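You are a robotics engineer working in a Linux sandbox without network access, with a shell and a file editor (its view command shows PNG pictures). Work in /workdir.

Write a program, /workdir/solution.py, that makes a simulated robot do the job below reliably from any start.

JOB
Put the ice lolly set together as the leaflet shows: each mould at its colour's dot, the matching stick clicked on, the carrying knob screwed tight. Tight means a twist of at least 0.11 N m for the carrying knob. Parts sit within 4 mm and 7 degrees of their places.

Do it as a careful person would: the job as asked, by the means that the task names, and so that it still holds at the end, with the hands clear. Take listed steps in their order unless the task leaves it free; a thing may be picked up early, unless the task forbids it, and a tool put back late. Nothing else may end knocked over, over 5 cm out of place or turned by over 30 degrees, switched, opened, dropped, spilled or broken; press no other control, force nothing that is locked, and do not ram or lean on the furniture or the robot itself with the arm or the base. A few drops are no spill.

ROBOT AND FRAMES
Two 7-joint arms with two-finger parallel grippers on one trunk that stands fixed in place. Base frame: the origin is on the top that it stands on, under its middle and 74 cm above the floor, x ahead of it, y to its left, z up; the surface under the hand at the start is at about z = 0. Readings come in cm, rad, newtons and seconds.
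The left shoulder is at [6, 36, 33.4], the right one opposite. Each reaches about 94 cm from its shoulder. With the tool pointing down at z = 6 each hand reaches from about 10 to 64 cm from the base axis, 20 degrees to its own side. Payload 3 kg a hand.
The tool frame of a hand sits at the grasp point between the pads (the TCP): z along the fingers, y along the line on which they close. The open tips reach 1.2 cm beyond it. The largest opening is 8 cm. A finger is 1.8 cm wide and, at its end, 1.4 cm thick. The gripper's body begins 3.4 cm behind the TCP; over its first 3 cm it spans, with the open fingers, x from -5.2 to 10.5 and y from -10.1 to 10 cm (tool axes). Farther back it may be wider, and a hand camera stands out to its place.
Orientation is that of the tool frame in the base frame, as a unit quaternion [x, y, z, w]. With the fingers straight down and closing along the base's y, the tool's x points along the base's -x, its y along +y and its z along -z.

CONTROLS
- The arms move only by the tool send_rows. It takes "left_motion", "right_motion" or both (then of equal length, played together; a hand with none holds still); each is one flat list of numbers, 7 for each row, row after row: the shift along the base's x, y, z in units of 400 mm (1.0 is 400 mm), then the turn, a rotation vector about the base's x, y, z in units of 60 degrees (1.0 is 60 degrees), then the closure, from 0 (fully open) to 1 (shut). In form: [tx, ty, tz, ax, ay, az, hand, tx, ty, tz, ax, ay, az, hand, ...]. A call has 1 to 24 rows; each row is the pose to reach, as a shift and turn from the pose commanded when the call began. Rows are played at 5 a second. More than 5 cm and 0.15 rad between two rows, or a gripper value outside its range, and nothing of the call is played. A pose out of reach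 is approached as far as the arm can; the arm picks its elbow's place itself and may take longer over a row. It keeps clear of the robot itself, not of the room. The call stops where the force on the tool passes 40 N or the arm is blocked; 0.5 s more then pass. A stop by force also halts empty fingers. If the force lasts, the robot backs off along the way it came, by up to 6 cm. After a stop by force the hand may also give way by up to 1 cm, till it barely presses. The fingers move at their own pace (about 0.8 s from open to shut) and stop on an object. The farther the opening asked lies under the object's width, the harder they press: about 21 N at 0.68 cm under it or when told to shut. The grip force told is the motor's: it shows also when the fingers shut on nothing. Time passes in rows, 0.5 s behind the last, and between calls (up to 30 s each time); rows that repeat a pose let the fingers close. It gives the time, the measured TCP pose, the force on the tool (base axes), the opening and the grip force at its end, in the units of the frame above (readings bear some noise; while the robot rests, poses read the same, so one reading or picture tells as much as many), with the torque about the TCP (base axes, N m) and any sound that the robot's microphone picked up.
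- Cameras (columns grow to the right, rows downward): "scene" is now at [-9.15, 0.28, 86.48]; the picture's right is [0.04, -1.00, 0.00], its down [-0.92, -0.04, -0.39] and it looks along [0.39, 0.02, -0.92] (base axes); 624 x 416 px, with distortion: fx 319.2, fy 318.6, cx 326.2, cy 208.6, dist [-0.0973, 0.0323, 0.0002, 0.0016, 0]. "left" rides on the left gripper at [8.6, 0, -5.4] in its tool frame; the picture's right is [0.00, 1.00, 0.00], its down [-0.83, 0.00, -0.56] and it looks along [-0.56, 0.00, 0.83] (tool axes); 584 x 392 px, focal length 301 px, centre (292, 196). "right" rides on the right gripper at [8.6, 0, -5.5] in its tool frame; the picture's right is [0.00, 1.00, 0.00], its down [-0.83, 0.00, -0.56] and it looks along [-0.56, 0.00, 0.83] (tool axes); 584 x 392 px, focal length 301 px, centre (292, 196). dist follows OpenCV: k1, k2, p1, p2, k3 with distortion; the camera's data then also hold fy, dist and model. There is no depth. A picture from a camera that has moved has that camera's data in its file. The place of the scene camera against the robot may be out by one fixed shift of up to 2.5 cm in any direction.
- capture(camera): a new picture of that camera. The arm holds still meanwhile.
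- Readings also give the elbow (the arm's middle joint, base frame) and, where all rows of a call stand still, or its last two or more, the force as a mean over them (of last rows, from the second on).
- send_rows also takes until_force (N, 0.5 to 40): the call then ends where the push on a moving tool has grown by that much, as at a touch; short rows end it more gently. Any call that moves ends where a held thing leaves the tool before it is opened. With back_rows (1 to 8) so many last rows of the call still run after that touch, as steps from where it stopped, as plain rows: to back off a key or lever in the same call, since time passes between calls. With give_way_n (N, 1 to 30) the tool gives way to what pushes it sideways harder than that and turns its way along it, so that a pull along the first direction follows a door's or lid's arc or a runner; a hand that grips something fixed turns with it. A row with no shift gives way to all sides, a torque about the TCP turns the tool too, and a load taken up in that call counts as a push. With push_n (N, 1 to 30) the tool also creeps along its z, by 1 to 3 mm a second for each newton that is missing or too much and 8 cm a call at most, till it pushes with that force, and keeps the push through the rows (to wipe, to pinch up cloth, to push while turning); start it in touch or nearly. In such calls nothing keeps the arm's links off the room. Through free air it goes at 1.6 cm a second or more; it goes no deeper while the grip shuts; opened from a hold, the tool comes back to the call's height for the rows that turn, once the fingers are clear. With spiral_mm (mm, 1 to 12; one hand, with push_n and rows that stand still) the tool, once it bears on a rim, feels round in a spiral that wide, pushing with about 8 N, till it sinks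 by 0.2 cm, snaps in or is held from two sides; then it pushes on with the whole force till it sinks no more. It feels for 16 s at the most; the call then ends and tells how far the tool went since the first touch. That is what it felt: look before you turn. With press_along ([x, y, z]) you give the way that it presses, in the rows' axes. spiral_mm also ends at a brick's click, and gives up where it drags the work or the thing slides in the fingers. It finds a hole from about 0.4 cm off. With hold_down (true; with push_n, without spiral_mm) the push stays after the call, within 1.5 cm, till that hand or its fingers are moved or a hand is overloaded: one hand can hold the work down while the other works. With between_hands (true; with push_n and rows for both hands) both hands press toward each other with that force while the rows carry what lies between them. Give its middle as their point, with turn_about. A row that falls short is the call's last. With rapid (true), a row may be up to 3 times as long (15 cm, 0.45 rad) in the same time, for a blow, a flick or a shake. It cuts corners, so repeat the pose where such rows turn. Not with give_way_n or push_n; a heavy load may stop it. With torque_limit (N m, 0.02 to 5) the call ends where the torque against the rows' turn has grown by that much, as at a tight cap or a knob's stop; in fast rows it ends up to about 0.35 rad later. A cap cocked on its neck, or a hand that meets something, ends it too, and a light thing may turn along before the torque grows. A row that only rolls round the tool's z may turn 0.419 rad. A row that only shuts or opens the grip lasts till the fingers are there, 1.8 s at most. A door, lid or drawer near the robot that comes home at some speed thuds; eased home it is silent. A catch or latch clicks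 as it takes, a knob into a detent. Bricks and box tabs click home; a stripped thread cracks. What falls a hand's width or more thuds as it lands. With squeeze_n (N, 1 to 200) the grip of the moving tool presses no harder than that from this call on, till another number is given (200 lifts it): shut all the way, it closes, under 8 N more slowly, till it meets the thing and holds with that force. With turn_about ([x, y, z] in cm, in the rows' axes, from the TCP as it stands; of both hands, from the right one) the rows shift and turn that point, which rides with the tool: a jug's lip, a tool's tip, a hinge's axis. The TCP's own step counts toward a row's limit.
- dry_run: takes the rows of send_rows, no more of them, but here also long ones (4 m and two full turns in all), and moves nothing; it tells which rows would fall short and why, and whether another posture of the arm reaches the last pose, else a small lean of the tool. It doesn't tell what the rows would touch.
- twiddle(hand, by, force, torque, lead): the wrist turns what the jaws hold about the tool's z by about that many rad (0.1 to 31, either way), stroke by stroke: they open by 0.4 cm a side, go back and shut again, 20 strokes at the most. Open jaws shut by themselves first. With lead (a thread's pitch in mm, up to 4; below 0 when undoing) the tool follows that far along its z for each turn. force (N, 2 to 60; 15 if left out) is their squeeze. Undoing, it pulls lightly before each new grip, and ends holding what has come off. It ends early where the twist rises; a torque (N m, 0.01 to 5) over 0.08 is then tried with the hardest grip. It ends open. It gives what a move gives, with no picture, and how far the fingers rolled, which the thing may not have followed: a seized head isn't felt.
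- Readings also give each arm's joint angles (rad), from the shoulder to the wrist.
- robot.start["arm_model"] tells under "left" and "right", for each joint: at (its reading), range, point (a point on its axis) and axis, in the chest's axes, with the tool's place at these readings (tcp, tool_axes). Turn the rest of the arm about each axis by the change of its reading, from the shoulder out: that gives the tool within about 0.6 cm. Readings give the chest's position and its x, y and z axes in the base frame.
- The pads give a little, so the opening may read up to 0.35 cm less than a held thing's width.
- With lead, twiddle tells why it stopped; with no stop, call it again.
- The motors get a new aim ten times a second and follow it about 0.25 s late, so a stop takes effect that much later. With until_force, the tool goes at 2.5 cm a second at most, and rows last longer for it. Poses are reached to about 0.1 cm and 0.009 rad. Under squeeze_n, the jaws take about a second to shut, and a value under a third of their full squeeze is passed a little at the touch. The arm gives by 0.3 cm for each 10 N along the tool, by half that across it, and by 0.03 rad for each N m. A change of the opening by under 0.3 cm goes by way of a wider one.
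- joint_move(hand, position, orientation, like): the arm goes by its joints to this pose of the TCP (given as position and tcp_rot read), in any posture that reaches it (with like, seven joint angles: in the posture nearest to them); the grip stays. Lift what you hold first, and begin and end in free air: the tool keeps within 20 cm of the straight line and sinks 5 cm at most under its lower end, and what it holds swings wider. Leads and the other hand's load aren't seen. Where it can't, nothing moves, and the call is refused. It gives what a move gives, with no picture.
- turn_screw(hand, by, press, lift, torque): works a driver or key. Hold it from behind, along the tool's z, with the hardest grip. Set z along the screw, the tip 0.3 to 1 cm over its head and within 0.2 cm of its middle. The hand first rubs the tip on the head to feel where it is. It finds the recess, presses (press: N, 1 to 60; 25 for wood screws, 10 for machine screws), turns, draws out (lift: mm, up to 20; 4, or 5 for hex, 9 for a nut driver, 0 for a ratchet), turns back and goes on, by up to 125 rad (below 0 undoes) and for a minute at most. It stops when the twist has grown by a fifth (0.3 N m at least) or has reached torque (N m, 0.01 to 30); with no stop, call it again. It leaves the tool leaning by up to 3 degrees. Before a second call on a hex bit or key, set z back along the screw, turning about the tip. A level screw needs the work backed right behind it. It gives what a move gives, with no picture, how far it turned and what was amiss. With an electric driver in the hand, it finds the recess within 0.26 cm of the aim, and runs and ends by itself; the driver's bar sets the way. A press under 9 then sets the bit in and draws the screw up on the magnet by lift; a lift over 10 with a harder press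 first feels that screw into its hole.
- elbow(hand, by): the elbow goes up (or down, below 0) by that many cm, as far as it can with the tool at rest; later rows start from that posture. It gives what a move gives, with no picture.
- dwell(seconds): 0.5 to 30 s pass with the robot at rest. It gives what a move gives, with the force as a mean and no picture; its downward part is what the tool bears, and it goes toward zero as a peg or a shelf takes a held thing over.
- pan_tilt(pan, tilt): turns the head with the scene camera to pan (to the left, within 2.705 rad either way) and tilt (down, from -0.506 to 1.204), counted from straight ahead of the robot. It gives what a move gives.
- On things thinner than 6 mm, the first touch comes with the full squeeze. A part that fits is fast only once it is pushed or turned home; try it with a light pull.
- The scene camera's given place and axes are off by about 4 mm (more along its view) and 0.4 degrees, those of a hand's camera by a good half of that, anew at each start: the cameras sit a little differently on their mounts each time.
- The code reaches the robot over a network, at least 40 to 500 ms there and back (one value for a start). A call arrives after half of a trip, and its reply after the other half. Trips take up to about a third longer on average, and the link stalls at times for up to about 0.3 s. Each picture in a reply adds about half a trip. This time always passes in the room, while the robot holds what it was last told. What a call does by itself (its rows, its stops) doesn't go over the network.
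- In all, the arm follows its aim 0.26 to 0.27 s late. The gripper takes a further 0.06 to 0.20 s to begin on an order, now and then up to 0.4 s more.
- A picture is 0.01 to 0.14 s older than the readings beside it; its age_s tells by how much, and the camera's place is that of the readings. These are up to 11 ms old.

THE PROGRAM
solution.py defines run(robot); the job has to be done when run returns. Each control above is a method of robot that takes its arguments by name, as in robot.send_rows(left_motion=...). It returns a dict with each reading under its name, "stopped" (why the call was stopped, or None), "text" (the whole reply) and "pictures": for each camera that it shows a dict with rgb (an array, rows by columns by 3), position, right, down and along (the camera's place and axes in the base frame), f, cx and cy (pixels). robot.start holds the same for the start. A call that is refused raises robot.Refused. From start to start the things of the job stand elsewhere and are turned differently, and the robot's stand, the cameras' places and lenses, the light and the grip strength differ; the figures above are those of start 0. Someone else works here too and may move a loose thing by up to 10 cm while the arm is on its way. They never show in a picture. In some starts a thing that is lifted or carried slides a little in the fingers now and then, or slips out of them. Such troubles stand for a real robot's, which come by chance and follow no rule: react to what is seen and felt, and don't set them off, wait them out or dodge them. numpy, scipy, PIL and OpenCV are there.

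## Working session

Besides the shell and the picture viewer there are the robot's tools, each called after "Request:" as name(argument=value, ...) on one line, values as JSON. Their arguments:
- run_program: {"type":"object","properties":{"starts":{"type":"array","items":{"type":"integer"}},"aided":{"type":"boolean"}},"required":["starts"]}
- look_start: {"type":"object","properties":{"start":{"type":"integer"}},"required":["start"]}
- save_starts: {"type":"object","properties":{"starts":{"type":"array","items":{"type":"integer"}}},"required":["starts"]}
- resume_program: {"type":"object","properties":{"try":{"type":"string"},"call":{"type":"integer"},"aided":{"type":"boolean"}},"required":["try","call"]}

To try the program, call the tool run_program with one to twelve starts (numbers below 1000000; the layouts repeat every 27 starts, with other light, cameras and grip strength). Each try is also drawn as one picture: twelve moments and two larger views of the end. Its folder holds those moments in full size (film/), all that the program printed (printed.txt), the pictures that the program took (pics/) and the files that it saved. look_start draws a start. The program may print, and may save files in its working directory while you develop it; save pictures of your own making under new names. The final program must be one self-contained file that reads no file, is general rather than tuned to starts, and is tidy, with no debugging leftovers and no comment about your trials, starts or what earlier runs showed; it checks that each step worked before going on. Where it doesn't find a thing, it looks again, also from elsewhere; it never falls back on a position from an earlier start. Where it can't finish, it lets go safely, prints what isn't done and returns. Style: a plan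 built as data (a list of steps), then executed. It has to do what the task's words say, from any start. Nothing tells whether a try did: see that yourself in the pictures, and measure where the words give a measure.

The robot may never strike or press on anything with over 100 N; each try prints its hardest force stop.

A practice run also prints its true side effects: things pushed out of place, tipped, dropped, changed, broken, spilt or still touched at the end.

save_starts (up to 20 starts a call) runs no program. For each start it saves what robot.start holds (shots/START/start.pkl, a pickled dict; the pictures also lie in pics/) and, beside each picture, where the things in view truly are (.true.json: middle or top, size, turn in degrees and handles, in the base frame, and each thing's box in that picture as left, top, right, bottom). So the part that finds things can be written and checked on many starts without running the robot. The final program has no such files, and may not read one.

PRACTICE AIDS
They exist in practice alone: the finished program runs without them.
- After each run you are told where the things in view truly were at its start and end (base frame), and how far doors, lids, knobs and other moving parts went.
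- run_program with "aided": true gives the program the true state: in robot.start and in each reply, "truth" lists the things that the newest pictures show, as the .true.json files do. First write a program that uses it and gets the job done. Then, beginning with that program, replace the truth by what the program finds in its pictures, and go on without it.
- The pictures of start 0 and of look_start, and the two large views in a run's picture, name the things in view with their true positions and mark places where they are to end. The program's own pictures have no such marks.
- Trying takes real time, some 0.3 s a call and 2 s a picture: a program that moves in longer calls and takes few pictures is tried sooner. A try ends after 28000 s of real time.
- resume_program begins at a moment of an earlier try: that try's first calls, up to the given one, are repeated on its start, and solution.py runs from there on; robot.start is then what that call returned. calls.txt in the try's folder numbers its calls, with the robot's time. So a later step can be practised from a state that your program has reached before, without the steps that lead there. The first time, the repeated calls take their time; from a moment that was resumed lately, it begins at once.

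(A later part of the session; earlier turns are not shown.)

```bash
cd /workdir && cat /tmp/allc.py; ls src; wc -l src/*
```

```text
from cases import *
import time, sys
rng=np.random.default_rng(2)
for s in map(int,sys.argv[1:]):
    try: w=layout(s)
    except Exception as e: print(s,'ERR',repr(e)[:80]); continue
    if w is None: print(s,'no log'); continue
    sc=w.scene; P=w.planner; line=[]
    for n in ORDER:
        p=upto(w,n)
        if p.pose is None: line.append(n+' None'); continue
        if p.shape is MOULD or (p.shape is STICK and p.is_in_holder()): continue
        on=type(P).onward(P,p); P.onward=lambda part,on=on:on
        c=P.pick(p).cost
        if c>5.5:
            out=[]; T0=p.pose
            for k in range(3):
                p.pose=nudged(T0,rng.normal(size=6)*[.15,.15,.08,.01,.01,.03]); c2=P.pick(p).cost
                if c2==np.inf:
                    with sc.supposing(sc.lying_near(p)): a=P.pick(p).cost if True else 0
                    by,way=P.clearing(p,a); out.append(f'alone {a:.1f} by {None if by is None else by[:2].round()}')
                else: out.append(f'{c2:.1f}')
            p.pose=T0; line.append(f'{n} {c:.1f} {out}')
    print(s,line,flush=True)
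00_head.py
10_geometry.py
20_arm.py
30_space.py
40_things.py
45_vision.py
50_finding.py
55_scene.py
60_robot.py
65_planning.py
70_looking.py
80_handling.py
90_plan.py
    12 src/00_head.py
   190 src/10_geometry.py
   147 src/20_arm.py
   165 src/30_space.py
   135 src/40_things.py
   259 src/45_vision.py
   284 src/50_finding.py
   114 src/55_scene.py
   182 src/60_robot.py
   299 src/65_planning.py
   268 src/70_looking.py
   405 src/80_handling.py
    72 src/90_plan.py
  2532 total
```

```bash
cd /workdir && cat src/65_planning.py
```

```text
# ----------------------------------------------------------------------------
# Choosing grips.  Costs are in no unit: 0 is as easy as can be, 2 is about
# the bother of passing a part to the other hand.
# ----------------------------------------------------------------------------

HOVER, RISE, FINGERTIP = 5.0, 8.0, 1.2
PASSING_COST, CLEARING_COST, AWKWARD = 2.0, 3.0, 7.0
MEETING_PLACES = np.array([(34, -12, 26), (34, 12, 26), (38, 0, 36)], float)

# Where a shape may be held: the point, the axis along which the fingers close, the width
# there, the cost, and by how many degrees the pads may be askew and still get a hold.
GRIP_SITES = {
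    MOULD: [((0, 0, 3.6), EY, 2.5, 0.0, 30), ((0, 0, 3.6), EX, 4.5, 0.6, 15),
            ((0, 0, -1.6), EY, 2.15, 0.2, 30), ((0, 0, -1.6), EX, 4.15, 0.3, 15)],
    STICK: [((0, 0, 3.3), EY, 1.2, 0.0, 45), ((0, 0, 3.1), EX, 2.2, 0.7, 30),
            ((0, 0, -2.0), EY, 0.3, 0.1, 45), ((0, 0, -3.4), EY, 0.3, 0.2, 45),
            ((0, 0, -2.0), EX, 1.2, 0.3, 30), ((0, 0, -3.4), EX, 1.2, 0.4, 30),
            ((0, 0, 1.1), EY, 3.2, 1.5, 15), ((0, 0, 1.1), EX, 5.4, 1.5, 15),
            ((-2.25, 0, 0.8), EZ, 1.0, 1.0, 30), ((2.25, 0, 0.8), EZ, 1.0, 1.0, 30),
            ((0, -1.35, 1.1), EZ, 0.4, 0.5, 45), ((0, 1.35, 1.1), EZ, 0.4, 0.5, 45)],
    KNOB: [((0, 0, 4.4), EY, 3.1, 0.0, 0), ((0, 0, 0.3), EY, 1.2, 0.2, 45), ((0, 0, -2.3), EY, 1.2, 0.3, 45)]}

# tool is in the part's frame; short is how far the TCP stays back from the point that is held.
GRIP = np.dtype([("tool", float, (4, 4)), ("width", float), ("opening", float), ("short", float),
                 ("cost", float), ("play", float), ("number", int)])

# The hand hovers in that posture; way_out holds the shifts that free the part.
Pick = namedtuple("Pick", "cost hand grip posture way_out", defaults=[None] * 4)


def swept(tool, opening):
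    """The gripper on its way in to a pose."""
    return [gripper(opening).at(backed(tool, by)) for by in (0, HOVER / 2, HOVER)]


def least_gap(solids, sweep):
    return np.min([solids.gap(boxes, 1.5) for boxes in sweep], 0)


def tightness(gap, least=0.1):
    return np.where(gap < least, np.inf, 2.5 * np.maximum(0.8 - gap, 0))


@functools.cache
def grips_of(shape):
    """All the grips with the pads flat on a shape."""
    grips = []
    for point, axis, width, cost, play in GRIP_SITES[shape]:
        ahead = EX if axis is EZ else -EZ
        site = pose(np.stack([np.cross(axis, ahead), axis, ahead], -1), point)
        for pitch, flip, short in itertools.product(np.radians(np.arange(0, 360, 15)), (0, np.pi), (0, 0.5, 0.9)):
            tool = backed(site @ turn(1, pitch) @ turn(2, flip), short)
            if least_gap(shape.boxes, swept(tool, width + 1.4) + [gripper(width + 0.3).at(tool)]) > 0.05:
                for spin in np.radians(np.arange(0, 180, 30) if shape.is_round else [0]):
                    grips.append((turn(2, spin) @ tool, width, width + 1.4, short, cost + 1.6 * short,
                                  np.radians(play + 1), len(grips)))
    return np.array(grips, GRIP).view(np.recarray)


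@functools.cache
def askew_grips(shape):
    """The grips, and the same turned a little off.  Closing the pads squares the part up again."""
    spins = np.concatenate([[0 * EX]] + [ring(np.radians(15 * k), 0, 4 + 4 * k)[:, [0, 2, 1]] for k in (1, 2, 3)])
    number, which = np.nonzero(length(spins) < grips_of(shape).play[:, None])
    grips, angle = grips_of(shape)[number], length(spins[which])
    contact = shift(np.outer(grips.short, EZ))
    grips.tool = grips.tool @ contact @ pose(rotation_of(spins[which])) @ inverse(contact)
    grips.opening = np.minimum(grips.opening + 2.2 * angle, WIDEST - 0.1)
    grips.cost += 2.2 * angle / np.sqrt(grips.play)
    return grips


@functools.cache
def room_for(shape, number):
    """Which grips leave room for the other hand to take the grip of that number."""
    grips = grips_of(shape)
    return least_gap(joined(swept(grips.tool[number], grips.opening[number])), swept(grips.tool, grips.opening)) > 0.8


class Planner:
    def __init__(self, robot):
        self.robot, self.scene = robot, robot.scene

    def reach(self, hand, paths, without=(), other_at=RESTING):
        q, cost = self.robot.space(hand, GRIPPER_BODY, other_at, without).reach(paths)
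        return q, np.where(hand.unbarred(q), cost, np.inf)

    def settings(self, hand, part, grips, openings):
        """For each grip: the cost of setting the part in, the posture above its seat, and that seat."""
        count = 6 if part.shape.is_round else 2
        seats = part.seat @ turn(2, np.arange(count) * 2 * np.pi / count)
        tools = (self.scene.rack.pose @ seats @ grips[:, None]).reshape(-1, 4, 4)
        lean = np.arccos(np.clip(-tools[:, 2, 2], -1, 1))
        cost = np.where(lean < (0.4 if part.shape.is_round else 1.1), lean + lean ** 2, np.inf)
        near = self.scene.solids([part]).near(tools[0, :3, 3], 35)
        some = np.flatnonzero(cost < np.inf)
        opening = np.repeat(openings, count)[some]
        sweep = swept(tools[some], opening) + [gripper(opening).at(raised(tools[some], by)) for by in (2, RISE / 2)]
        cost[some] += tightness(least_gap(near, sweep), 0.25)
        some, q = np.flatnonzero(cost < np.inf), np.zeros((len(tools), 7))
        q[some], effort = self.reach(hand, np.stack([backed(tools[some], HOVER), tools[some],
                                                     raised(tools[some], RISE)], 1), [part])
        cost[some] += effort
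        best = cost.reshape(-1, count).argmin(1)
        rows = np.arange(len(grips)) * count + best
        return cost[rows], q[rows], seats[best]

    def onward(self, part):
        """For each hand: what it would cost to get the part to its seat from each of its grips."""
        grips = grips_of(part.shape)
        deep = grips[(grips.short < 0.6) & (grips.cost < 1.0)]
        setting = {hand: self.settings(hand, part, deep.tool, deep.opening)[0] for hand in self.robot.hands}
        costs = {}
        for hand, own in setting.items():
            others = setting[self.robot.other(hand)] + deep.cost
            cost = np.full(len(grips), (own + deep.cost).min() + 2.5 * PASSING_COST)
            cost[deep.number] = np.minimum(cost[deep.number], own)
            for k in np.argsort(others)[:10]:
                cost = np.minimum(cost, np.where(room_for(part.shape, deep.number[k]), others[k] + PASSING_COST, np.inf))
            costs[hand] = cost
        return costs

    def surroundings(self, part):
        """What the fingers must not touch near a part, and the parts that lie about."""
        lying = [other for other in self.scene.parts.values() if other.lies() and other is not part]
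        hard = self.scene.solids(lying + [part, self.scene.heaps]) + self.scene.feet
        return hard.near(part.pose[:3, 3], 35), joined(other.solids() for other in lying)

    def way_out(self, part, hard):
        """The shifts that free a part: out of its holder, or from under what overhangs it."""
        if not part.lies():
            return np.outer((0.25, RISE / 2, RISE), part.pose[:3, 2])
        asides = np.concatenate([[0 * EX]] + [ring(by, 0.25) for by in (2, 4, 7, 10)])
        ways = np.stack([asides, asides + 2.5 * EZ, asides + 5.5 * EZ], 1)
        on_the_way = np.concatenate([ways[:, :1] / 2 + 0.3 * EZ, ways + 0.3 * EZ, ways + 1.5 * EZ], 1)
        moved = part.shape.boxes.at(shift(on_the_way) @ part.pose)
        gaps = np.minimum(hard.gap(moved).min(1), -0.3)
        if self.scene.stand.pose is not None and part.pose[2, 3] < STAND_TOP - 1:
            gaps += np.minimum(self.scene.stand.above().gap(moved)[:, -1], 0)
        return ways[(gaps - 0.05 * length(asides)).argmax()]

    def pick(self, part):
        """The best way to pick a part up; its cost is infinite if there is none."""
        hard, lying = self.surroundings(part)
        way_out, onward = self.way_out(part, hard), self.onward(part)
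        best = self.pick_along(part, way_out, hard, lying, onward)
        if best.cost == np.inf and part.lies():
            return self.pick_along(part, way_out[:-1], hard, lying, onward)
        return best

    def pick_along(self, part, way_out, hard, lying, onward):
        grips = askew_grips(part.shape)
        tools = part.pose @ grips.tool
        cost = grips.cost + 0.4 * (1 + tools[:, 2, 2])
        if part.is_in_holder():
            # Pads that close askew would turn the holder along with the part.
            cost += 3 * (grips.cost - grips_of(part.shape).cost[grips.number])
        for failed in part.failed_grips:
            distance, angle = apart(tools, failed)
            cost += 1.5 * np.exp(-(distance / 2) ** 2 - (angle / 0.5) ** 2)
        hope = cost + np.minimum(*onward.values())[grips.number]
        hope[(tools[:, 2, 2] > 0.1) | (apply(tools, SHUT_GRIPPER.T[:, :3, 3])[..., 2].min(-1) < 0.5)] = np.inf
        best = Pick(np.inf)
        for some in batches(np.argsort(hope), 150):
            if hope[some[0]] >= best.cost - 0.1:
                break
            crowding = self.crowding(part, grips[some], hard, lying, way_out)
            for hand in self.robot.hands:
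                total = cost[some] + crowding + onward[hand][grips.number[some]]
                few = np.argsort(total)[:min(50, np.sum(total < best.cost))]
                paths = [shift(by) @ tools[some[few]] for by in way_out[::-1]] + [backed(tools[some[few]], HOVER)]
                q, effort = self.reach(hand, np.stack(paths, 1), [part, self.scene.heaps])
                if len(few) and (total[few] + effort).min() < best.cost:
                    k = (total[few] + effort).argmin()
                    best = Pick(total[few[k]] + effort[k], hand, grips[some[few[k]]], q[k], way_out)
        return best

    def crowding(self, part, grips, hard, lying, way_out):
        """For each grip: the cost of too little room and of a poor view.

        At a price, the gripper may brush a part that lies beside, or dent a heap of cloth.
        """
        tools, heaps = part.pose @ grips.tool, self.scene.heaps
        cost = tightness(hard.gap(gripper(grips.opening).at(tools), 1.5))
        some = cost < np.inf
        if some.any():
            sweep = swept(tools[some], grips.opening[some])
            carried = [gripper(grips.width[some]).at(shift(by) @ tools[some]) for by in way_out]
            points = apply(part.pose, probes(part.shape)[0])
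            eyes = (backed(tools[some], HOVER) @ CAMERA_MOUNT)[:, :3, 3]
            beside = least_gap(lying, sweep)
            cost[some] = (tightness(least_gap(hard, sweep + carried)) + tightness(least_gap(heaps, sweep + carried), -2)
                          + tightness(beside, -0.8) + 3 * (beside < -0.1)
                          + np.where(least_gap(part.solids(), sweep) < 0.05, np.inf, 0)
                          + [1.5 * (hard + lying + heaps).hides(eye, points).mean() for eye in eyes])
        return cost

    def clearing(self, part, worth):
        """The shift of the stand that best frees a part for less than that is worth, or None.

        With it come the parts that lie in the stand's way.  At a price, the stand may dent a heap of cloth.
        """
        scene, stand, best = self.scene, self.scene.stand, (None, [])
        if stand.pose is None or stand.solids().nearest(part.pose[:3, 3]) > 15:
            return best
        lying = [other for other in scene.parts.values() if other.lies() and other is not part]
        fixed = (scene.solids(scene.riders(stand) + lying + [stand, scene.heaps]) + scene.feet)[1:]
        for far, side in itertools.product((4, 8, 11), range(4)):
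            facing, (ahead, across) = stand.pose @ turn(2, side * np.pi / 2), np.roll(STAND_HALF, side)
            by, path = far * facing[:3, 0], Boxes.spanning((ahead, ahead + far, -across, across, 0.5, 11)).at(facing)
            in_the_way = [other for other in lying if other.solids().gap(path) < 0.3]
            price = CLEARING_COST + 0.2 * far + PASSING_COST * len(in_the_way) + tightness(scene.heaps.gap(path), -3)
            helps = part in scene.riders(stand) or by @ (part.pose - stand.pose)[:3, 3] < 0
            if helps and price < worth and fixed.gap(path) > 0.3 and self.sliding(stand, by):
                with scene.supposing(scene.lying_near(part) + in_the_way):
                    scene.slide(stand, by)
                    cost = self.pick(part).cost + price
                if cost < worth:
                    worth, best = cost, (by, in_the_way)
        return best

    def drawing_out(self, part):
        """The shift of the rack that brings a part's seat within reach, or None if none is needed or helps."""
        scene, rack = self.scene, self.scene.rack

        def effort():
            return min(costs.min() for costs in self.onward(part).values())

        if effort() < np.inf:
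            return None
        fixed, least, best = (scene.solids(scene.riders(rack) + [rack]) + scene.feet)[1:], np.inf, None
        for by in ring(2.5, 0, 8):
            if fixed.gap(rack.solids().at(shift(by))) > 0.3 and self.sliding(rack, by):
                with scene.supposing([]):
                    scene.slide(rack, by)
                    cost = effort()
                if cost < least:
                    least, best = cost, by
        return best

    def sliding(self, holder, by):
        """The best hand to slide a holder with, its posture to hover in and its pose on the holder; or None."""
        scene, riders = self.scene, self.scene.riders(holder)
        lean, flip, _ = lattice((0, -0.2, 0.2, -0.4, 0.4), (0, np.pi), [0]).T
        tips = shift(holder.pose[:3, 3] + holder.corner * EZ) @ frame_along(-EZ, holder.pose[:3, 1])
        tools, options = backed(tips @ turn(1, lean) @ turn(2, flip), FINGERTIP), []
        gaps = [scene.solids(without + [holder]).gap(gripper(WIDEST).at(T), 1.5)
                for without, T in (([], tools), (riders, shift(by) @ tools))]
        paths = np.stack([raised(shift(by) @ tools, HOVER), shift(by) @ tools, tools, raised(tools, HOVER)], 1)
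        for hand in self.robot.hands:
            q, effort = self.reach(hand, paths, riders)
            options += zip(tightness(np.minimum(*gaps)) + 2 * np.abs(lean) + effort, [hand] * len(q), q, tools)
        best = min(options, key=lambda option: option[0])
        return best[1:] if best[0] < np.inf else None

    def from_above(self, part, point):
        """The best hand to come straight down on a point with, and the posture and pose to hover in."""
        tools = shift(point) @ turn(1, np.pi) @ turn(2, np.arange(12) * np.pi / 6)
        options = []
        for hand in self.robot.hands:
            q, cost = self.reach(hand, np.stack([tools, backed(tools, HOVER)], 1), [part])
            options += zip(cost + 0.1 * length(q - hand.q), [hand] * len(q), q, backed(tools, HOVER))
        best = min(options, key=lambda option: option[0])
        if best[0] == np.inf:
            raise NoWay("no arm reaches it from above")
        return best[1:]

    def passing(self, giver, opening):
        """The other hand's best grip on the giver's load, and both postures and tool poses to meet in."""
        taker, part = self.robot.other(giver), giver.load
        grips = grips_of(part.shape)
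        gap = least_gap(joined(swept(inverse(giver.held), opening)), swept(grips.tool, grips.opening))
        cost = grips.cost + self.onward(part)[taker] + np.where(gap < 0.4, np.inf, 0.6 * np.maximum(2 - gap, 0))
        for k in np.argsort(cost)[:min(6, np.sum(cost < np.inf))]:
            meeting = self.meeting(giver, taker, grips[k])
            if meeting:
                return (grips[k],) + meeting
        raise Trouble("the hands cannot meet")

    def meeting(self, giver, taker, grip):
        turns = frame_along(sphere_points(60), EX)[:, None] @ turn(2, np.arange(10) * np.pi / 5)
        places = (shift(MEETING_PLACES)[:, None, None] @ turns).reshape(-1, 4, 4)
        giving, taking = places @ inverse(giver.held), places @ grip.tool
        ease = sum(tools[:, :3, 2] @ [0.1, -0.6 * np.sign(hand.arm.shoulder[1]), -0.8]
                   for hand, tools in ((giver, giving), (taker, taking)))
        some = np.argsort(-ease)[:120]
        giving, taking = giving[some], taking[some]
        q_giver, giver_cost = self.reach(giver, np.stack([backed(giving, HOVER), giving], 1), other_at=None)
        q_taker, taker_cost = self.reach(taker, np.stack([taking, backed(taking, HOVER)], 1), other_at=None)
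        cost = giver_cost + taker_cost + 0.02 * giving[:, 2, 3]
        for k in np.argsort(cost)[:30]:
            if cost[k] == np.inf:
                break
            close = taker.arm.follow(q_taker[k], taking[k])[0]
            space = Space(taker.arm, GRIPPER_BODY, GRIPPER_BODY.at(giving[k]), giver.arm.balls(giver.arm.frames(q_giver[k])))
            if (space.clearance(np.array([q_taker[k], close])).min() > 0.3
                    and self.robot.space(giver, giver.carried()).clearance(q_giver[k, None]) > TRAVEL_MARGIN):
                return q_giver[k], giving[k], q_taker[k], backed(taking[k], HOVER)
        return None
```

```bash
cd /workdir && cat src/80_handling.py src/90_plan.py
```

```text
# ----------------------------------------------------------------------------
# Handling the parts.
# ----------------------------------------------------------------------------

TOUCH, SLIDING_PUSH = 3.0, 12.0

# How far above its seat a part meets the rim if it is off, and how far below that it is surely in;
# with how many newtons it feels for its way in, and is pushed home; how far apart the tries are;
# how near its seat it counts as put there.
Fitting = namedtuple("Fitting", "entry sink feel push hop near")
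FITTINGS = {MOULD: Fitting(4.6, 1.2, 2.5, 5, 0.28, 0.6), STICK: Fitting(0.55, 0.25, 8, 14, 0.32, 1.1),
            KNOB: Fitting(0.45, 0.25, 2.5, 4, 0.17, 0.9)}
HOPS = np.concatenate([[0 * EX], ring(1, 0, 6)[[0, 3, 1, 4, 2, 5]], ring(1.9, 0)[np.arange(12) * 5 % 12], [0 * EX]])

KNOB_GRIP, KNOB_WIDTH, KNOB_FLATS = 4.55, 3.05, np.pi / 6
THREAD_PITCH, SCREWED_DOWN = 0.125, 10.3
TIGHT = 0.2


class Worker:
    def __init__(self, link):
        self.scene = Scene(link.start)
        self.robot = Robot(link, self.scene)
        self.eyes, self.planner = Eyes(self.robot), Planner(self.robot)

    def get_ready(self):
        """Takes both hands up and back, clear of whatever may stand on the table."""
        for hand in self.robot.hands:
            up = raised(hand.aim, max(0, 36 - hand.aim[2, 3]))
            self.robot.glide(hand, up, step=4)
            if up[0, 3] > 52:
                self.robot.glide(hand, shift(52 - up[0, 3], 0, 2) @ up, step=4)
            self.robot.rest(hand)

    def get_ready_for(self, part):
        for hand in self.robot.hands:
            if hand.load not in (None, part):
                self.put_down(hand)
        if self.scene.outdated:
            self.eyes.survey(OVERVIEW)

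    def let_go(self, hand):
        """Opens the fingers and draws them back."""
        hand.load = None
        self.robot.jaws(hand, hand.release)
        self.robot.glide(hand, backed(hand.aim, HOVER))

    def take(self, hand, part, grip, part_pose):
        """Goes in from hovering and shuts the fingers on a part; backs out if that fails."""
        robot, tool = self.robot, part_pose @ grip.tool
        hand.release = grip.opening
        robot.glide(hand, backed(tool, HOVER))
        robot.glide(hand, tool, step=0.8, until_force=TOUCH)
        if length(hand.lag(tool)) > 0.45:
            self.let_go(hand)
            raise Trouble("the fingers did not get all the way in")
        off = difference(np.eye(4), inverse(hand.tool) @ tool) * [1, 0, 1, 0, 1, 0]
        robot.jaws(hand, 0)
        if not EMPTY < hand.opening < grip.width + 1.2:
            self.let_go(hand)
            raise self.eyes.lose_track(part)
        hand.load, hand.held = part, nudged(np.eye(4), off) @ inverse(grips_of(part.shape).tool[grip.number])

    def plan_pick(self, part):
        self.eyes.locate(part)
        self.eyes.locate_neighbours(part)
        return self.planner.pick(part)

    def pick_up(self, part):
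        """Picks a part up, after making room where it is hemmed in.  Gives the hand."""
        pick = self.plan_pick(part)
        for _ in range(5):
            if not self.make_room(part, pick.cost + 1.5 * len(part.failed_grips)):
                break
            pick = self.plan_pick(part)
        if pick.hand is None:
            part.views, part.match = [], 0.0
        self.lift(part, pick)
        return pick.hand

    def make_room(self, part, cost):
        """Slides a holder or lays a part aside, if that is worth it against a pick of that cost."""
        scene, alone = self.scene, cost
        if cost < AWKWARD:
            return False
        by = self.planner.drawing_out(part)
        if by is not None:
            self.slide(scene.rack, by, self.drag_by_stud)
            return True
        if scene.lying_near(part):
            with scene.supposing(scene.lying_near(part)):
                alone = self.planner.pick(part).cost
        by, in_the_way = self.planner.clearing(part, alone)
        if by is not None and not in_the_way:
            self.slide(scene.stand, by, self.drag_under_fingertips)
            return True
        if by is None and alone + CLEARING_COST < cost:
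            in_the_way = scene.lying_near(part)
        picks = {other: self.plan_pick(other) for other in in_the_way}
        other = min(picks, key=lambda other: picks[other].cost, default=None)
        if other is None or picks[other].cost >= cost:
            return False
        self.lift(other, picks[other])
        self.put_down(picks[other].hand)
        return True

    def slide(self, holder, by, drag):
        """Slides a holder over the table, and looks where everything is then."""
        robot, sliding = self.robot, self.planner.sliding(holder, by)
        if sliding is None:
            raise NoWay(f"no arm gets at the {holder.name}")
        hand, posture, tool = sliding
        holder.home = holder.pose[:3, 3] if holder.home is None else holder.home
        robot.jaws(hand, WIDEST)
        robot.go(hand, posture, raised(tool, HOVER))
        if robot.glide(hand, raised(tool, 1), until_force=TOUCH):
            drag(hand, by)
            self.scene.slide(holder, -hand.lag(tool) * [1, 1, 0])
        robot.glide(hand, raised(hand.aim, HOVER))
        self.eyes.survey(OVERVIEW)

    def drag_under_fingertips(self, hand, by):
        self.press(hand, 2, TOUCH)
        shares = np.concatenate([np.zeros(4), np.linspace(0, 1, 18), np.ones(2)])
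        self.robot.rows(hand, shift(np.outer(shares, by)) @ hand.aim, push_n=SLIDING_PUSH)

    def drag_by_stud(self, hand, by):
        self.press(hand, 0.7, TOUCH)
        self.robot.jaws(hand, 0)
        goal = shift(by) @ hand.aim
        for _ in range(8):
            if self.robot.glide(hand, goal, step=0.25, until_force=2 * SLIDING_PUSH):
                break
        self.robot.jaws(hand, WIDEST)

    def slide_back(self, stand):
        self.get_ready_for(stand)
        if stand.pose is None:
            raise self.eyes.lose_track(stand)
        self.slide(stand, stand.home - stand.pose[:3, 3], self.drag_under_fingertips)

    def approach(self, part, pick):
        if pick.hand is None:
            raise Trouble("there is no grip that an arm can reach")
        part.failed_grips.append(part.pose @ pick.grip.tool)
        self.robot.jaws(pick.hand, pick.grip.opening)
        self.robot.go(pick.hand, pick.posture, backed(part.pose @ pick.grip.tool, HOVER))

    def lift(self, part, pick):
        robot, hand, grip = self.robot, pick.hand, pick.grip
        self.approach(part, pick)
        self.eyes.confirm(hand, part)
        if self.planner.surroundings(part)[0].gap(gripper(grip.opening).at(part.pose @ grip.tool)) < -0.1:
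            raise Trouble("there is less room than it seemed")
        for stirred in self.scene.lying_near(part) + [part]:
            stirred.views = []
        self.take(hand, part, grip, part.pose)
        start = hand.aim
        part.forget()
        for by in pick.way_out:
            if not robot.glide(hand, shift(by) @ start, step=0.8, until_force=10):
                self.scene.outdated = True
                self.let_go(hand)
                raise Trouble("it did not come away")
        part.failed_grips, part.was_pressed = [], False

    def hold_over_table(self, hand):
        """Takes a hand, with its fingers down, above a bare spot of the table."""
        spots = lattice(np.arange(18, 57, 4), np.arange(-48, self.scene.left - 10, 4), [3])
        room = (self.scene.solids() + self.scene.feet)[1:].nearest(spots)
        cost = 0.01 * length(spots - hand.tool[:3, 3]) - 0.5 * room.clip(0, 13)
        some = np.argsort(cost)[:40]
        tools = (shift(spots[some])[:, None] @ turn(1, np.pi) @ turn(2, np.arange(6) * np.pi / 3)).reshape(-1, 4, 4)
        q, effort = self.planner.reach(hand, np.stack([tools, raised(tools, 12)], 1))
        best = (effort + np.repeat(cost[some], 6)).argmin()
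        if effort[best] == np.inf:
            raise NoWay("there is no bare spot within reach")
        self.robot.go(hand, q[best], raised(tools[best], 12))

    def check_load(self, hand, from_aside=()):
        """Measures how the load lies in the fingers; gives it up if it is not there as it should be.

        from_aside are pictures of it by the other hand.  Tells whether enough of it was in view.
        """
        seen = self.eyes.inspect(hand, [self.robot.picture(hand, hand.load), *from_aside])
        if is_missing(seen, FAINT if hand.load.shape is KNOB else 0.45):
            self.put_down(hand)
            raise Trouble("it is not in the fingers as it should be")
        return seen is not None

    def show_load(self, hand):
        """Checks the load with the help of the other hand's camera."""
        with contextlib.suppress(NoWay):
            self.hold_over_table(hand)
        self.check_load(hand, self.eyes.look_at_load(hand))

    def put_down(self, hand):
        """Lays the load on a bare spot of the table."""
        self.hold_over_table(hand)
        self.robot.glide(hand, raised(hand.aim, 1.6 - hand.aim[2, 3]), step=0.6, until_force=TOUCH - 1)
        hand.load.pose, hand.release = hand.tool @ hand.held, min(hand.opening + 2.5, WIDEST)
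        self.let_go(hand)

    def pass_over(self, giver):
        """Gives the load to the other hand, which takes it in a better grip."""
        robot, taker, part = self.robot, self.robot.other(giver), giver.load
        grip, giver_posture, giver_tool, taker_posture, taker_tool = self.planner.passing(giver, giver.release)
        robot.jaws(taker, grip.opening)
        robot.go(giver, giver_posture, giver_tool)
        robot.travel(taker, taker_posture, taker_tool)
        self.check_load(giver, [robot.picture(taker, part)])
        tool = giver.tool @ giver.held @ grip.tool
        if gripper(giver.release).at(giver.tool).gap(gripper(grip.opening).at(tool)) < 0.2:
            raise Trouble("it has slid in the fingers")
        self.take(taker, part, grip, giver.tool @ giver.held)
        self.let_go(giver)
        return taker

    def bring(self, part):
        """Brings a part above its seat in a grip that can set it in; gives the hand and that seat."""
        hand, is_checked = self.robot.holder(part), True
        if hand:
            self.show_load(hand)
        else:
            hand = self.pick_up(part)
            is_checked = self.check_load(hand)
        for _ in range(5):
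            (cost,), (posture,), (seat,) = self.planner.settings(hand, part, inverse(hand.held)[None], [hand.release])
            if cost >= 2.5 * PASSING_COST:
                hand = self.pass_over(hand)
                is_checked = self.check_load(hand)
            elif not is_checked:
                self.show_load(hand)
                is_checked = True
            else:
                self.robot.go(hand, posture, raised(self.scene.rack.pose @ seat @ inverse(hand.held), RISE))
                return hand, seat
        raise Trouble("no grip was found to set it in with")

    def lower(self, hand, seat):
        """Lowers the load into its seat and pushes it home; comes back up if it does not go in."""
        robot = self.robot
        view = robot.picture(hand, hand.load)
        seen = self.eyes.inspect(hand, [view], may_pivot=False)
        target = self.eyes.find_seat(hand, view, seat)
        goal = target @ inverse(hand.held)
        if is_missing(seen, FAINT) or self.scene.in_rack().gap(gripper(hand.release).at(goal)) < 0.1:
            raise Trouble("it has slid in the fingers")
        robot.glide(hand, raised(goal, RISE))
        if hand.load.shape is KNOB:
            goal = self.feel_for_stud(hand, goal)
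        if not (self.find_way_in(hand, goal) and self.push_home(hand, goal)):
            robot.glide(hand, raised(hand.aim, goal[2, 3] + RISE - hand.aim[2, 3]))
            raise Trouble("it did not go into its seat")
        return target

    def feel_for_stud(self, hand, goal):
        """Touches the stud's top with the rim of the knob's foot; gives the goal at its true height."""
        fitting = FITTINGS[KNOB]
        above = shift(0.5 * unit(goal[:3, 1] * [1, 1, 0]) + (fitting.entry + 0.7) * EZ) @ goal
        self.robot.glide(hand, above, step=0.4, until_force=fitting.feel + 2)
        self.robot.glide(hand, raised(above, -1.4), step=0.15, until_force=fitting.feel)
        error = -hand.lag(goal)[2] - fitting.entry
        self.robot.glide(hand, raised(hand.aim, 0.6 if abs(error) < 0.5 else RISE))
        if abs(error) >= 0.5:
            raise Trouble("the stud was not felt where it should be")
        return raised(goal, error)

    def find_way_in(self, hand, goal):
        """Feels for the opening, hop by hop around where it was seen; tells whether the load is in it.

        In the end a stick counts as in with its blade alone, since drawing it back could take the mould along.
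        """
        robot, fitting = self.robot, FITTINGS[hand.load.shape]
        across = unit(goal[:3, 1] * [1, 1, 0])
        for offset in fitting.hop * HOPS @ [np.cross(across, EZ), across, EZ]:
            above = shift(offset + (fitting.entry + 0.5) * EZ) @ goal
            if not robot.glide(hand, above, step=0.4, until_force=fitting.feel + 2):
                return False
            robot.glide(hand, raised(above, -0.95 - fitting.sink), step=0.15, until_force=fitting.feel)
            if self.clicked() or -hand.lag(goal)[2] < fitting.entry - fitting.sink:
                return True
        return hand.load.shape is STICK

    def clicked(self):
        return any("snap" in sound for sound in self.robot.sounds)

    def press(self, hand, depth, force):
        self.robot.glide(hand, raised(hand.aim, -depth), step=0.25, until_force=force)

    def push_home(self, hand, goal):
        """Pushes the load down; tells whether it has got to its seat."""
        fitting = FITTINGS[hand.load.shape]
        if not self.clicked():
            self.press(hand, hand.aim[2, 3] - goal[2, 3] + 0.8, fitting.push)
        if hand.load.shape is STICK and not self.clicked():
            # With the pads loose, the fingertips press on the lid and the stick can right itself.
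            self.robot.jaws(hand, hand.opening + 0.45)
            self.press(hand, 2.2, fitting.push)
            return True
        if hand.load.shape is KNOB:
            axis = shift((hand.aim @ hand.held)[:3, 3])
            started = axis @ turn(2, -min(0.8, hand.room_to_roll()[1] - 0.05)) @ inverse(axis) @ hand.aim
            self.robot.glide(hand, raised(started, -0.15))
        return self.clicked() or abs(hand.lag(goal)[2]) < 0.45

    def hover_over(self, part, height, opening):
        """Brings a hand, with its fingers down, above a point on the axis of a part on the rack."""
        hand, posture, tool = self.planner.from_above(part, part.pose[:3, 3] + height * EZ)
        self.robot.jaws(hand, opening)
        self.robot.go(hand, posture, tool)
        self.eyes.find_rack_again([self.robot.picture(hand)], self.scene.in_rack() + part.solids())
        return hand

    def press_on_top(self, hand, part, force):
        """Presses on an upright part with the fingers shut, and so feels how high it stands."""
        reach = part.shape.points[:, 2].max() + FINGERTIP
        top = shift(part.pose[:3, 3] + reach * EZ) @ frame_along(-EZ, hand.aim[:3, 0])
        self.robot.jaws(hand, 0)
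        self.robot.glide(hand, raised(top, 1.2), until_force=TOUCH)
        self.press(hand, 2.5, force)
        part.pose = raised(part.pose, -hand.lag(top)[2])
        self.robot.glide(hand, raised(hand.aim, HOVER))

    def is_at_seat(self, part):
        if self.robot.holder(part) or part.was_pressed:
            return False
        self.eyes.locate(part)
        return self.scene.off_seat(part, part.pose) < FITTINGS[part.shape].near

    def set_in(self, part):
        """Sets a mould into the rack, clicks a stick onto its mould, or starts the knob on its thread."""
        self.get_ready_for(part)
        self.robot.sounds.clear()
        if not self.is_at_seat(part):
            hand, seat = self.bring(part)
            self.robot.sounds.clear()
            part.pose, part.match = self.lower(hand, seat), 1.0
            self.let_go(hand)
            if not self.clicked() and not self.eyes.sits_right(part, [self.robot.picture(hand)]):
                raise self.eyes.lose_track(part)
        if part.shape is STICK and not self.clicked():
            part.was_pressed = True
            self.press_on_top(self.hover_over(part, 6, 0), part, FITTINGS[STICK].push)
            if not self.clicked() and abs(part.pose[2, 3] - part.seat[2, 3]) > 0.25:
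                raise self.eyes.lose_track(part)
        part.is_set, part.was_pressed = True, False

    def straighten(self, stick):
        """Takes a stick that leans, moves it upright with its mould and pushes both home."""
        self.get_ready_for(stick)
        pick = self.planner.pick(stick)
        self.approach(stick, pick)
        self.take(pick.hand, stick, pick.grip, stick.pose)
        seats = self.scene.rack.pose @ stick.seat @ turn(2, np.array([0, np.pi]))
        stick.pose, stick.is_straight = seats[apart(seats, stick.pose)[1].argmin()], True
        self.robot.glide(pick.hand, raised(stick.pose @ inverse(pick.hand.held), 0.3), step=0.3, until_force=10)
        self.press(pick.hand, 1.2, FITTINGS[STICK].push)
        self.let_go(pick.hand)

    def tighten(self, knob):
        """Turns the knob until the twist stops two strokes running, then feels that it is down."""
        robot, stops = self.robot, 0
        self.get_ready_for(knob)
        hand = self.hover_over(knob, KNOB_GRIP, KNOB_WIDTH + 1.5)
        hand.release = KNOB_WIDTH + 1.5
        for _ in range(16):
            head = shift(knob.pose[:3, 3] + KNOB_GRIP * EZ)
            robot.roll(hand, -max(0, (hand.room_to_roll()[0] - 0.2) // KNOB_FLATS) * KNOB_FLATS)
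            if robot.glide(hand, head @ frame_along(-EZ, hand.aim[:3, 0]), step=0.8, until_force=TOUCH):
                robot.jaws(hand, 0)
            if abs(hand.opening - KNOB_WIDTH) > 0.25:
                self.let_go(hand)
                knob.is_set = False
                raise self.eyes.lose_track(knob)
            stops = stops + 1 if self.stroke(hand, knob) else 0
            if stops == 2:
                break
            robot.jaws(hand, hand.release)
        self.let_go(hand)
        self.press_on_top(hand, knob, TOUCH)
        knob.is_tight = stops == 2 and abs(knob.pose[2, 3] - SCREWED_DOWN) < 0.25
        if not knob.is_tight:
            raise Trouble("it is not screwed down yet")

    def stroke(self, hand, knob):
        """Turns the knob as far as the wrist goes; tells whether the twist of a tight knob ended that.

        A push holds the light rack still meanwhile, and slow rows keep the turn from overshooting.
        """
        robot, before = self.robot, hand.q[6]
        angle = hand.room_to_roll()[1] - 0.4
        robot.glide(hand, raised(hand.aim, -0.36))
        robot.roll(hand, angle, 0.08 + THREAD_PITCH * angle / (2 * np.pi), step=0.11, torque_limit=TIGHT)
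        height = knob.pose[2, 3] - THREAD_PITCH * abs(hand.q[6] - before) / (2 * np.pi)
        knob.pose = raised(knob.pose, max(height, SCREWED_DOWN) - knob.pose[2, 3])
        return "torque" in robot.stopped

    def withdraw(self):
        """Lays down whatever is still held and takes the hands away."""
        for hand in self.robot.hands:
            with contextlib.suppress(Trouble):
                if hand.load:
                    self.put_down(hand)
                self.robot.rest(hand)
# ----------------------------------------------------------------------------
# The job.
# ----------------------------------------------------------------------------

# A step works on a thing till that thing has the state named; first the parts in needs have to be set.
# Stages 2 to 6 are the pictures of the leaflet; stage 7 has work only where something has to be put right.
Step = namedtuple("Step", "stage text action thing state needs")

ROWS = {colour: row for row, colours in enumerate((("yellow", "orange", "red"), ("purple", "blue", "green")))
        for colour in colours}
PLAN = [
    *[Step(2 + row, f"set the {colour} mould at its dot", Worker.set_in, f"{colour} mould", "is_set", ())
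      for colour, row in ROWS.items()],
    *[Step(4 + row, f"click the {colour} stick on", Worker.set_in, f"{colour} stick", "is_set", (f"{colour} mould",))
      for colour, row in ROWS.items()],
    Step(6, "start the carrying knob on its stud", Worker.set_in, "knob", "is_set", ()),
    Step(6, "screw the carrying knob tight", Worker.tighten, "knob", "is_tight", ("knob",)),
    *[Step(7, f"straighten the {colour} stick", Worker.straighten, f"{colour} stick", "is_straight", (f"{colour} stick",))
      for colour in ROWS],
    Step(7, "slide the drying stand back to its place", Worker.slide_back, "stand", "is_home", ()),
]
TRIES_AT_A_TIME, TRIES_IN_ALL, ROUNDS = 4, 24, 3

# After so many seconds, a step that has failed a few times is left undone.
PATIENCE = 2700


def in_turn(plan):
    """The steps stage by stage; after each stage, all the steps so far get another turn."""
    for stage, steps in itertools.groupby(plan, lambda step: step.stage):
        yield from steps
        yield from (step for step in plan if step.stage <= stage)


def is_done(step, things):
    return getattr(things[step.thing], step.state)


def attempt(text, worker, action, *arguments):
    """Tells whether an action ran through.  What goes wrong is reported; a surprise calls for a new look round."""
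    try:
        action(*arguments)
    except Exception as trouble:
        worker.scene.outdated |= not isinstance(trouble, Trouble)
        print(f"Trying to {text}: {trouble}.")
        return False
    return True


def carry_out(step, worker, tries):
    """Tries a step until it has been seen to work."""
    things, allowed = worker.scene.things, TRIES_IN_ALL if worker.robot.time < PATIENCE else TRIES_AT_A_TIME
    for _ in range(min(TRIES_AT_A_TIME, allowed - tries[step])):
        if not is_done(step, things) and all(things[name].is_set for name in step.needs):
            tries[step] += 1
            attempt(step.text, worker, step.action, worker, things[step.thing])


def run(robot):
    worker, tries = Worker(robot), Counter()
    attempt("get ready", worker, worker.get_ready)
    for _ in range(ROUNDS):
        for step in in_turn(PLAN):
            carry_out(step, worker, tries)
        attempt("free the hands", worker, worker.withdraw)
        checked = any(attempt("look the set over", worker, worker.eyes.review) for _ in range(TRIES_AT_A_TIME))
        undone = [step.text for step in PLAN if not is_done(step, worker.scene.things)]
        undone += [] if checked else ["look the set over"]
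        if not undone:
            break
    attempt("take the hands away", worker, worker.withdraw)
    print("Not done: " + "; ".join(undone) + "." if undone else "The lolly set is put together.")
```

```bash
cd /workdir && cat tools/cases.py | head -60; cat src/55_scene.py
```

```text
"""States in which a lying part is to be picked, with the earlier parts taken away."""
from rl import *
import testplan
ORDER=[f'{c} {k}' for k in ('mould','stick') for c in ('yellow','orange','red','purple','blue','green')]+['knob']
def layout(s):
    """a worker with the first survey of that layout"""
    f=f'/workdir/runs/008_start{s}/log.pkl'
    if glob.glob(f[:-7]+'found.pkl'):
        _,sc,R,P=testplan.setup(f); w=Worker(R.link); w.scene=sc; w.robot=R; w.planner=P; w.eyes=Eyes(R); sc.outdated=False
        return w
    for name in sorted(glob.glob(f'/workdir/runs/02[1-9]_start*/log.pkl'),reverse=True):
        if int(re.search(r'start(\d+)',name).group(1))%27==s:
            r=Run(name[:-8]); w=r.worker([e for e in r.events if e[0]=='survey'][0][2]); done=set()
            for e in r.events:
                if e[0]=='pick' and e[1] not in done: done.add(e[1]); w.scene.parts[e[1]].pose=e[2]['parts'][e[1]][0]
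            for h in w.robot.hands: h.q=RESTING.copy(); h.tool=h.aim=h.arm.tool(h.q)
            return w
def upto(w,name):
    for n in ORDER[:ORDER.index(name)]:
        p=w.scene.parts[n]; p.pose=w.scene.rack.pose@p.seat; p.is_set=True
    return w.scene.parts[name]
def topview(w,centre,extra=(),R=30,px=520):
    im=np.full((px,px,3),235,np.uint8); k=px/(2*R)
    P=lambda p:np.int32(np.stack([px/2-(p[...,1]-centre[1])*k,px/2-(p[...,0]-centre[0])*k],-1))
    def boxes(B,col,fill=False):
        for c in B.corners():
            h=cv2.convexHull(P(c))
            (cv2.fillConvexPoly(im,h,col) if fill else cv2.polylines(im,[h],True,col,1))
    sc=w.scene; boxes(sc.furniture()[1:],(90,90,90)); boxes(sc.feet,(0,0,0)); boxes(sc.heaps,(200,0,200)); boxes(w.robot.hands[0].arm.guarded,(180,180,255))
    C=dict(red=(0,0,220),orange=(0,130,255),yellow=(0,210,230),green=(0,170,0),blue=(230,80,0),purple=(170,0,130),white=(255,255,255))
    for p in sc.parts.values():
        if p.pose is not None: boxes(p.solids(),C[p.colour],True)
    for B,col in extra: boxes(B,col)
    return im
# ----------------------------------------------------------------------------
# What is known of the room.
# ----------------------------------------------------------------------------

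# The mast between the arms: its foot, its neck, the plate on that and the leaning pole.
MAST = Boxes.spanning((-5.3, 5.3, -5.3, 5.3, 0, 5), (-4, 4, -3.2, 3.2, 5, 9), (-11, 7.4, -2.5, 2.5, 9, 11),
                      (-12, 2.2, -3, 3, 11, 14), (-12, 2.2, -2.5, 2.5, 14, 95))
UNSEEN = Boxes.spanning((16, 100, -100, 100, 0, 27))
GOOD_MATCH, POOR_MATCH = 0.6, 0.3


class Scene:
    def __init__(self, start):
        self.rack, self.stand = Holder("rack", RACK), Holder("stand", STAND)
        self.block, self.leaflet = Thing("block", BLOCK), Thing("leaflet", LEAFLET)
        parts = [Part(f"{colour} {kind}", shape, colour, shift(RACK_SLOTS[colour] + height * EZ))
                 for kind, shape, height in (("mould", MOULD, 4.5), ("stick", STICK, 7.6)) for colour in COLOURS]
        self.parts = {part.name: part for part in parts + [Part("knob", KNOB, "white", shift(0, 0, 11.0))]}
        self.things = {"rack": self.rack, "stand": self.stand, **self.parts}
        arms = [Arm(start["arm_model"][name], start["chest position"]) for name in HANDS]
        self.feet = joined(arm.foot + column(5.8, -33, 0).at(shift(arm.shoulder)) for arm in arms)
        self.back, self.right, self.left = 66.0, -52.0, 50.0
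        self.heaps, self.unseen, self.outdated = Boxes(), UNSEEN, True

    def furniture(self, without=()):
        """The table, the walls with the window's sill and handle, and the large things on it."""
        back, right = self.back + 0.8, self.right - 1.5
        room = Boxes.spanning((-100, 100, -100, 100, -10, 0), (back, 110, -100, 100, 0, 200),
                              (-100, 100, -110, right, 0, 200), (back - 6.5, back, -100, 100, 17, 25),
                              (back - 7, back, -100, 100, 52, 72))
        things = [thing for thing in (self.rack, self.block, self.stand, self.leaflet) if thing not in without]
        return room + MAST + joined(thing.solids() for thing in things)

    def solids(self, without=()):
        loose = [part.solids() for part in self.parts.values() if part not in without]
        return self.furniture(without) + self.unseen + joined(loose + [self.heaps] * (self.heaps not in without))

    def in_rack(self, without=()):
        return joined(part.solids() for part in self.parts.values() if part.is_set and part not in without)

    def lying_near(self, part):
        """The other parts that lie so near a part, or near each other, that they may touch."""
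        group = [part]
        for member in group:
            group += [other for other in self.parts.values()
                      if other.lies() and other not in group and apart(other.pose, member.pose)[0] < 10]
        return group[1:]

    def off_seat(self, part, T):
        return unlike(part.shape, T, self.rack.pose @ part.seat)

    def move_rack(self, T):
        for part in self.parts.values():
            if part.is_set:
                part.pose = T @ inverse(self.rack.pose) @ part.pose
        self.rack.pose = T

    def riders(self, holder):
        """The parts that go along with a holder."""
        return [part for part in self.parts.values()
                if part.pose is not None and holder.above().nearest(part.pose[:3, 3] + EZ) < 0]

    def slide(self, holder, by):
        for thing in self.riders(holder) + [holder]:
            thing.pose = shift(by) @ thing.pose

    @contextlib.contextmanager
    def supposing(self, gone):
        """Within this, some parts are taken as gone; afterwards every thing has its pose back."""
        poses = {thing: thing.pose for thing in self.things.values()}
        for part in gone:
            part.pose = None
        try:
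            yield
        finally:
            for thing, T in poses.items():
                thing.pose = T

    def find_furniture(self, views):
        self.back, self.right, self.left = find_table(views)
        volume = Volume(views, (-5, -80, 0), (85, 80, 20), 1.0)
        self.leaflet.pose = find_leaflet(volume, self.rack.pose)
        self.stand.pose = find_stand(volume, self.rack.solids() + self.leaflet.solids() + self.feet,
                                     (8, self.right + 6), (self.back - 6, self.left - 6))
        self.heaps, self.unseen = find_heaps(volume, self.left), Boxes()

    def find_parts(self, views, wanted):
        """Looks for upright parts first, since they hide and explain much of the rest."""
        fixed = self.furniture() + self.heaps + self.feet
        volume = Volume(views, (-8, self.right, 0.5), (self.back, self.left + 12, 13), 1.0, fixed[1:])
        free = fixed.nearest(volume.points) > 0.3
        agreement = {colour: presence(volume, colour, fixed) * free for colour in {part.colour for part in wanted}}
        for upright in (True, False):
            for part in wanted:
                twins = joined(other.solids() for other in self.parts.values()
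                               if other is not part and other.colour == part.colour and other.match > GOOD_MATCH)
                apart_from_twins = twins.nearest(volume.points) > 1.5
                for place in sightings(volume, agreement[part.colour] * apart_from_twins):
                    if part.match < GOOD_MATCH + 0.08:
                        self.find_near(views, part, place, upright)

    def find_block(self, views):
        """Once most moulds are out of the block, it is taken to stay where it is."""
        moulds = [part.pose for part in self.parts.values()
                  if part.shape is MOULD and part.match > GOOD_MATCH and self.off_seat(part, part.pose) > 2]
        known, self.block.pose = self.block.pose, None
        found = find_block(views, moulds, self.solids()[1:] + self.feet)
        self.block.pose = known if found is None else found

    def find_near(self, views, part, place, upright):
        doubtful = [other for other in self.parts.values() if other is part or other.match < GOOD_MATCH]
        found = find_part(views, part, place, self.solids(doubtful), upright)
        if found[1] > max(part.match, POOR_MATCH):
            part.pose, part.match, part.views = found
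```

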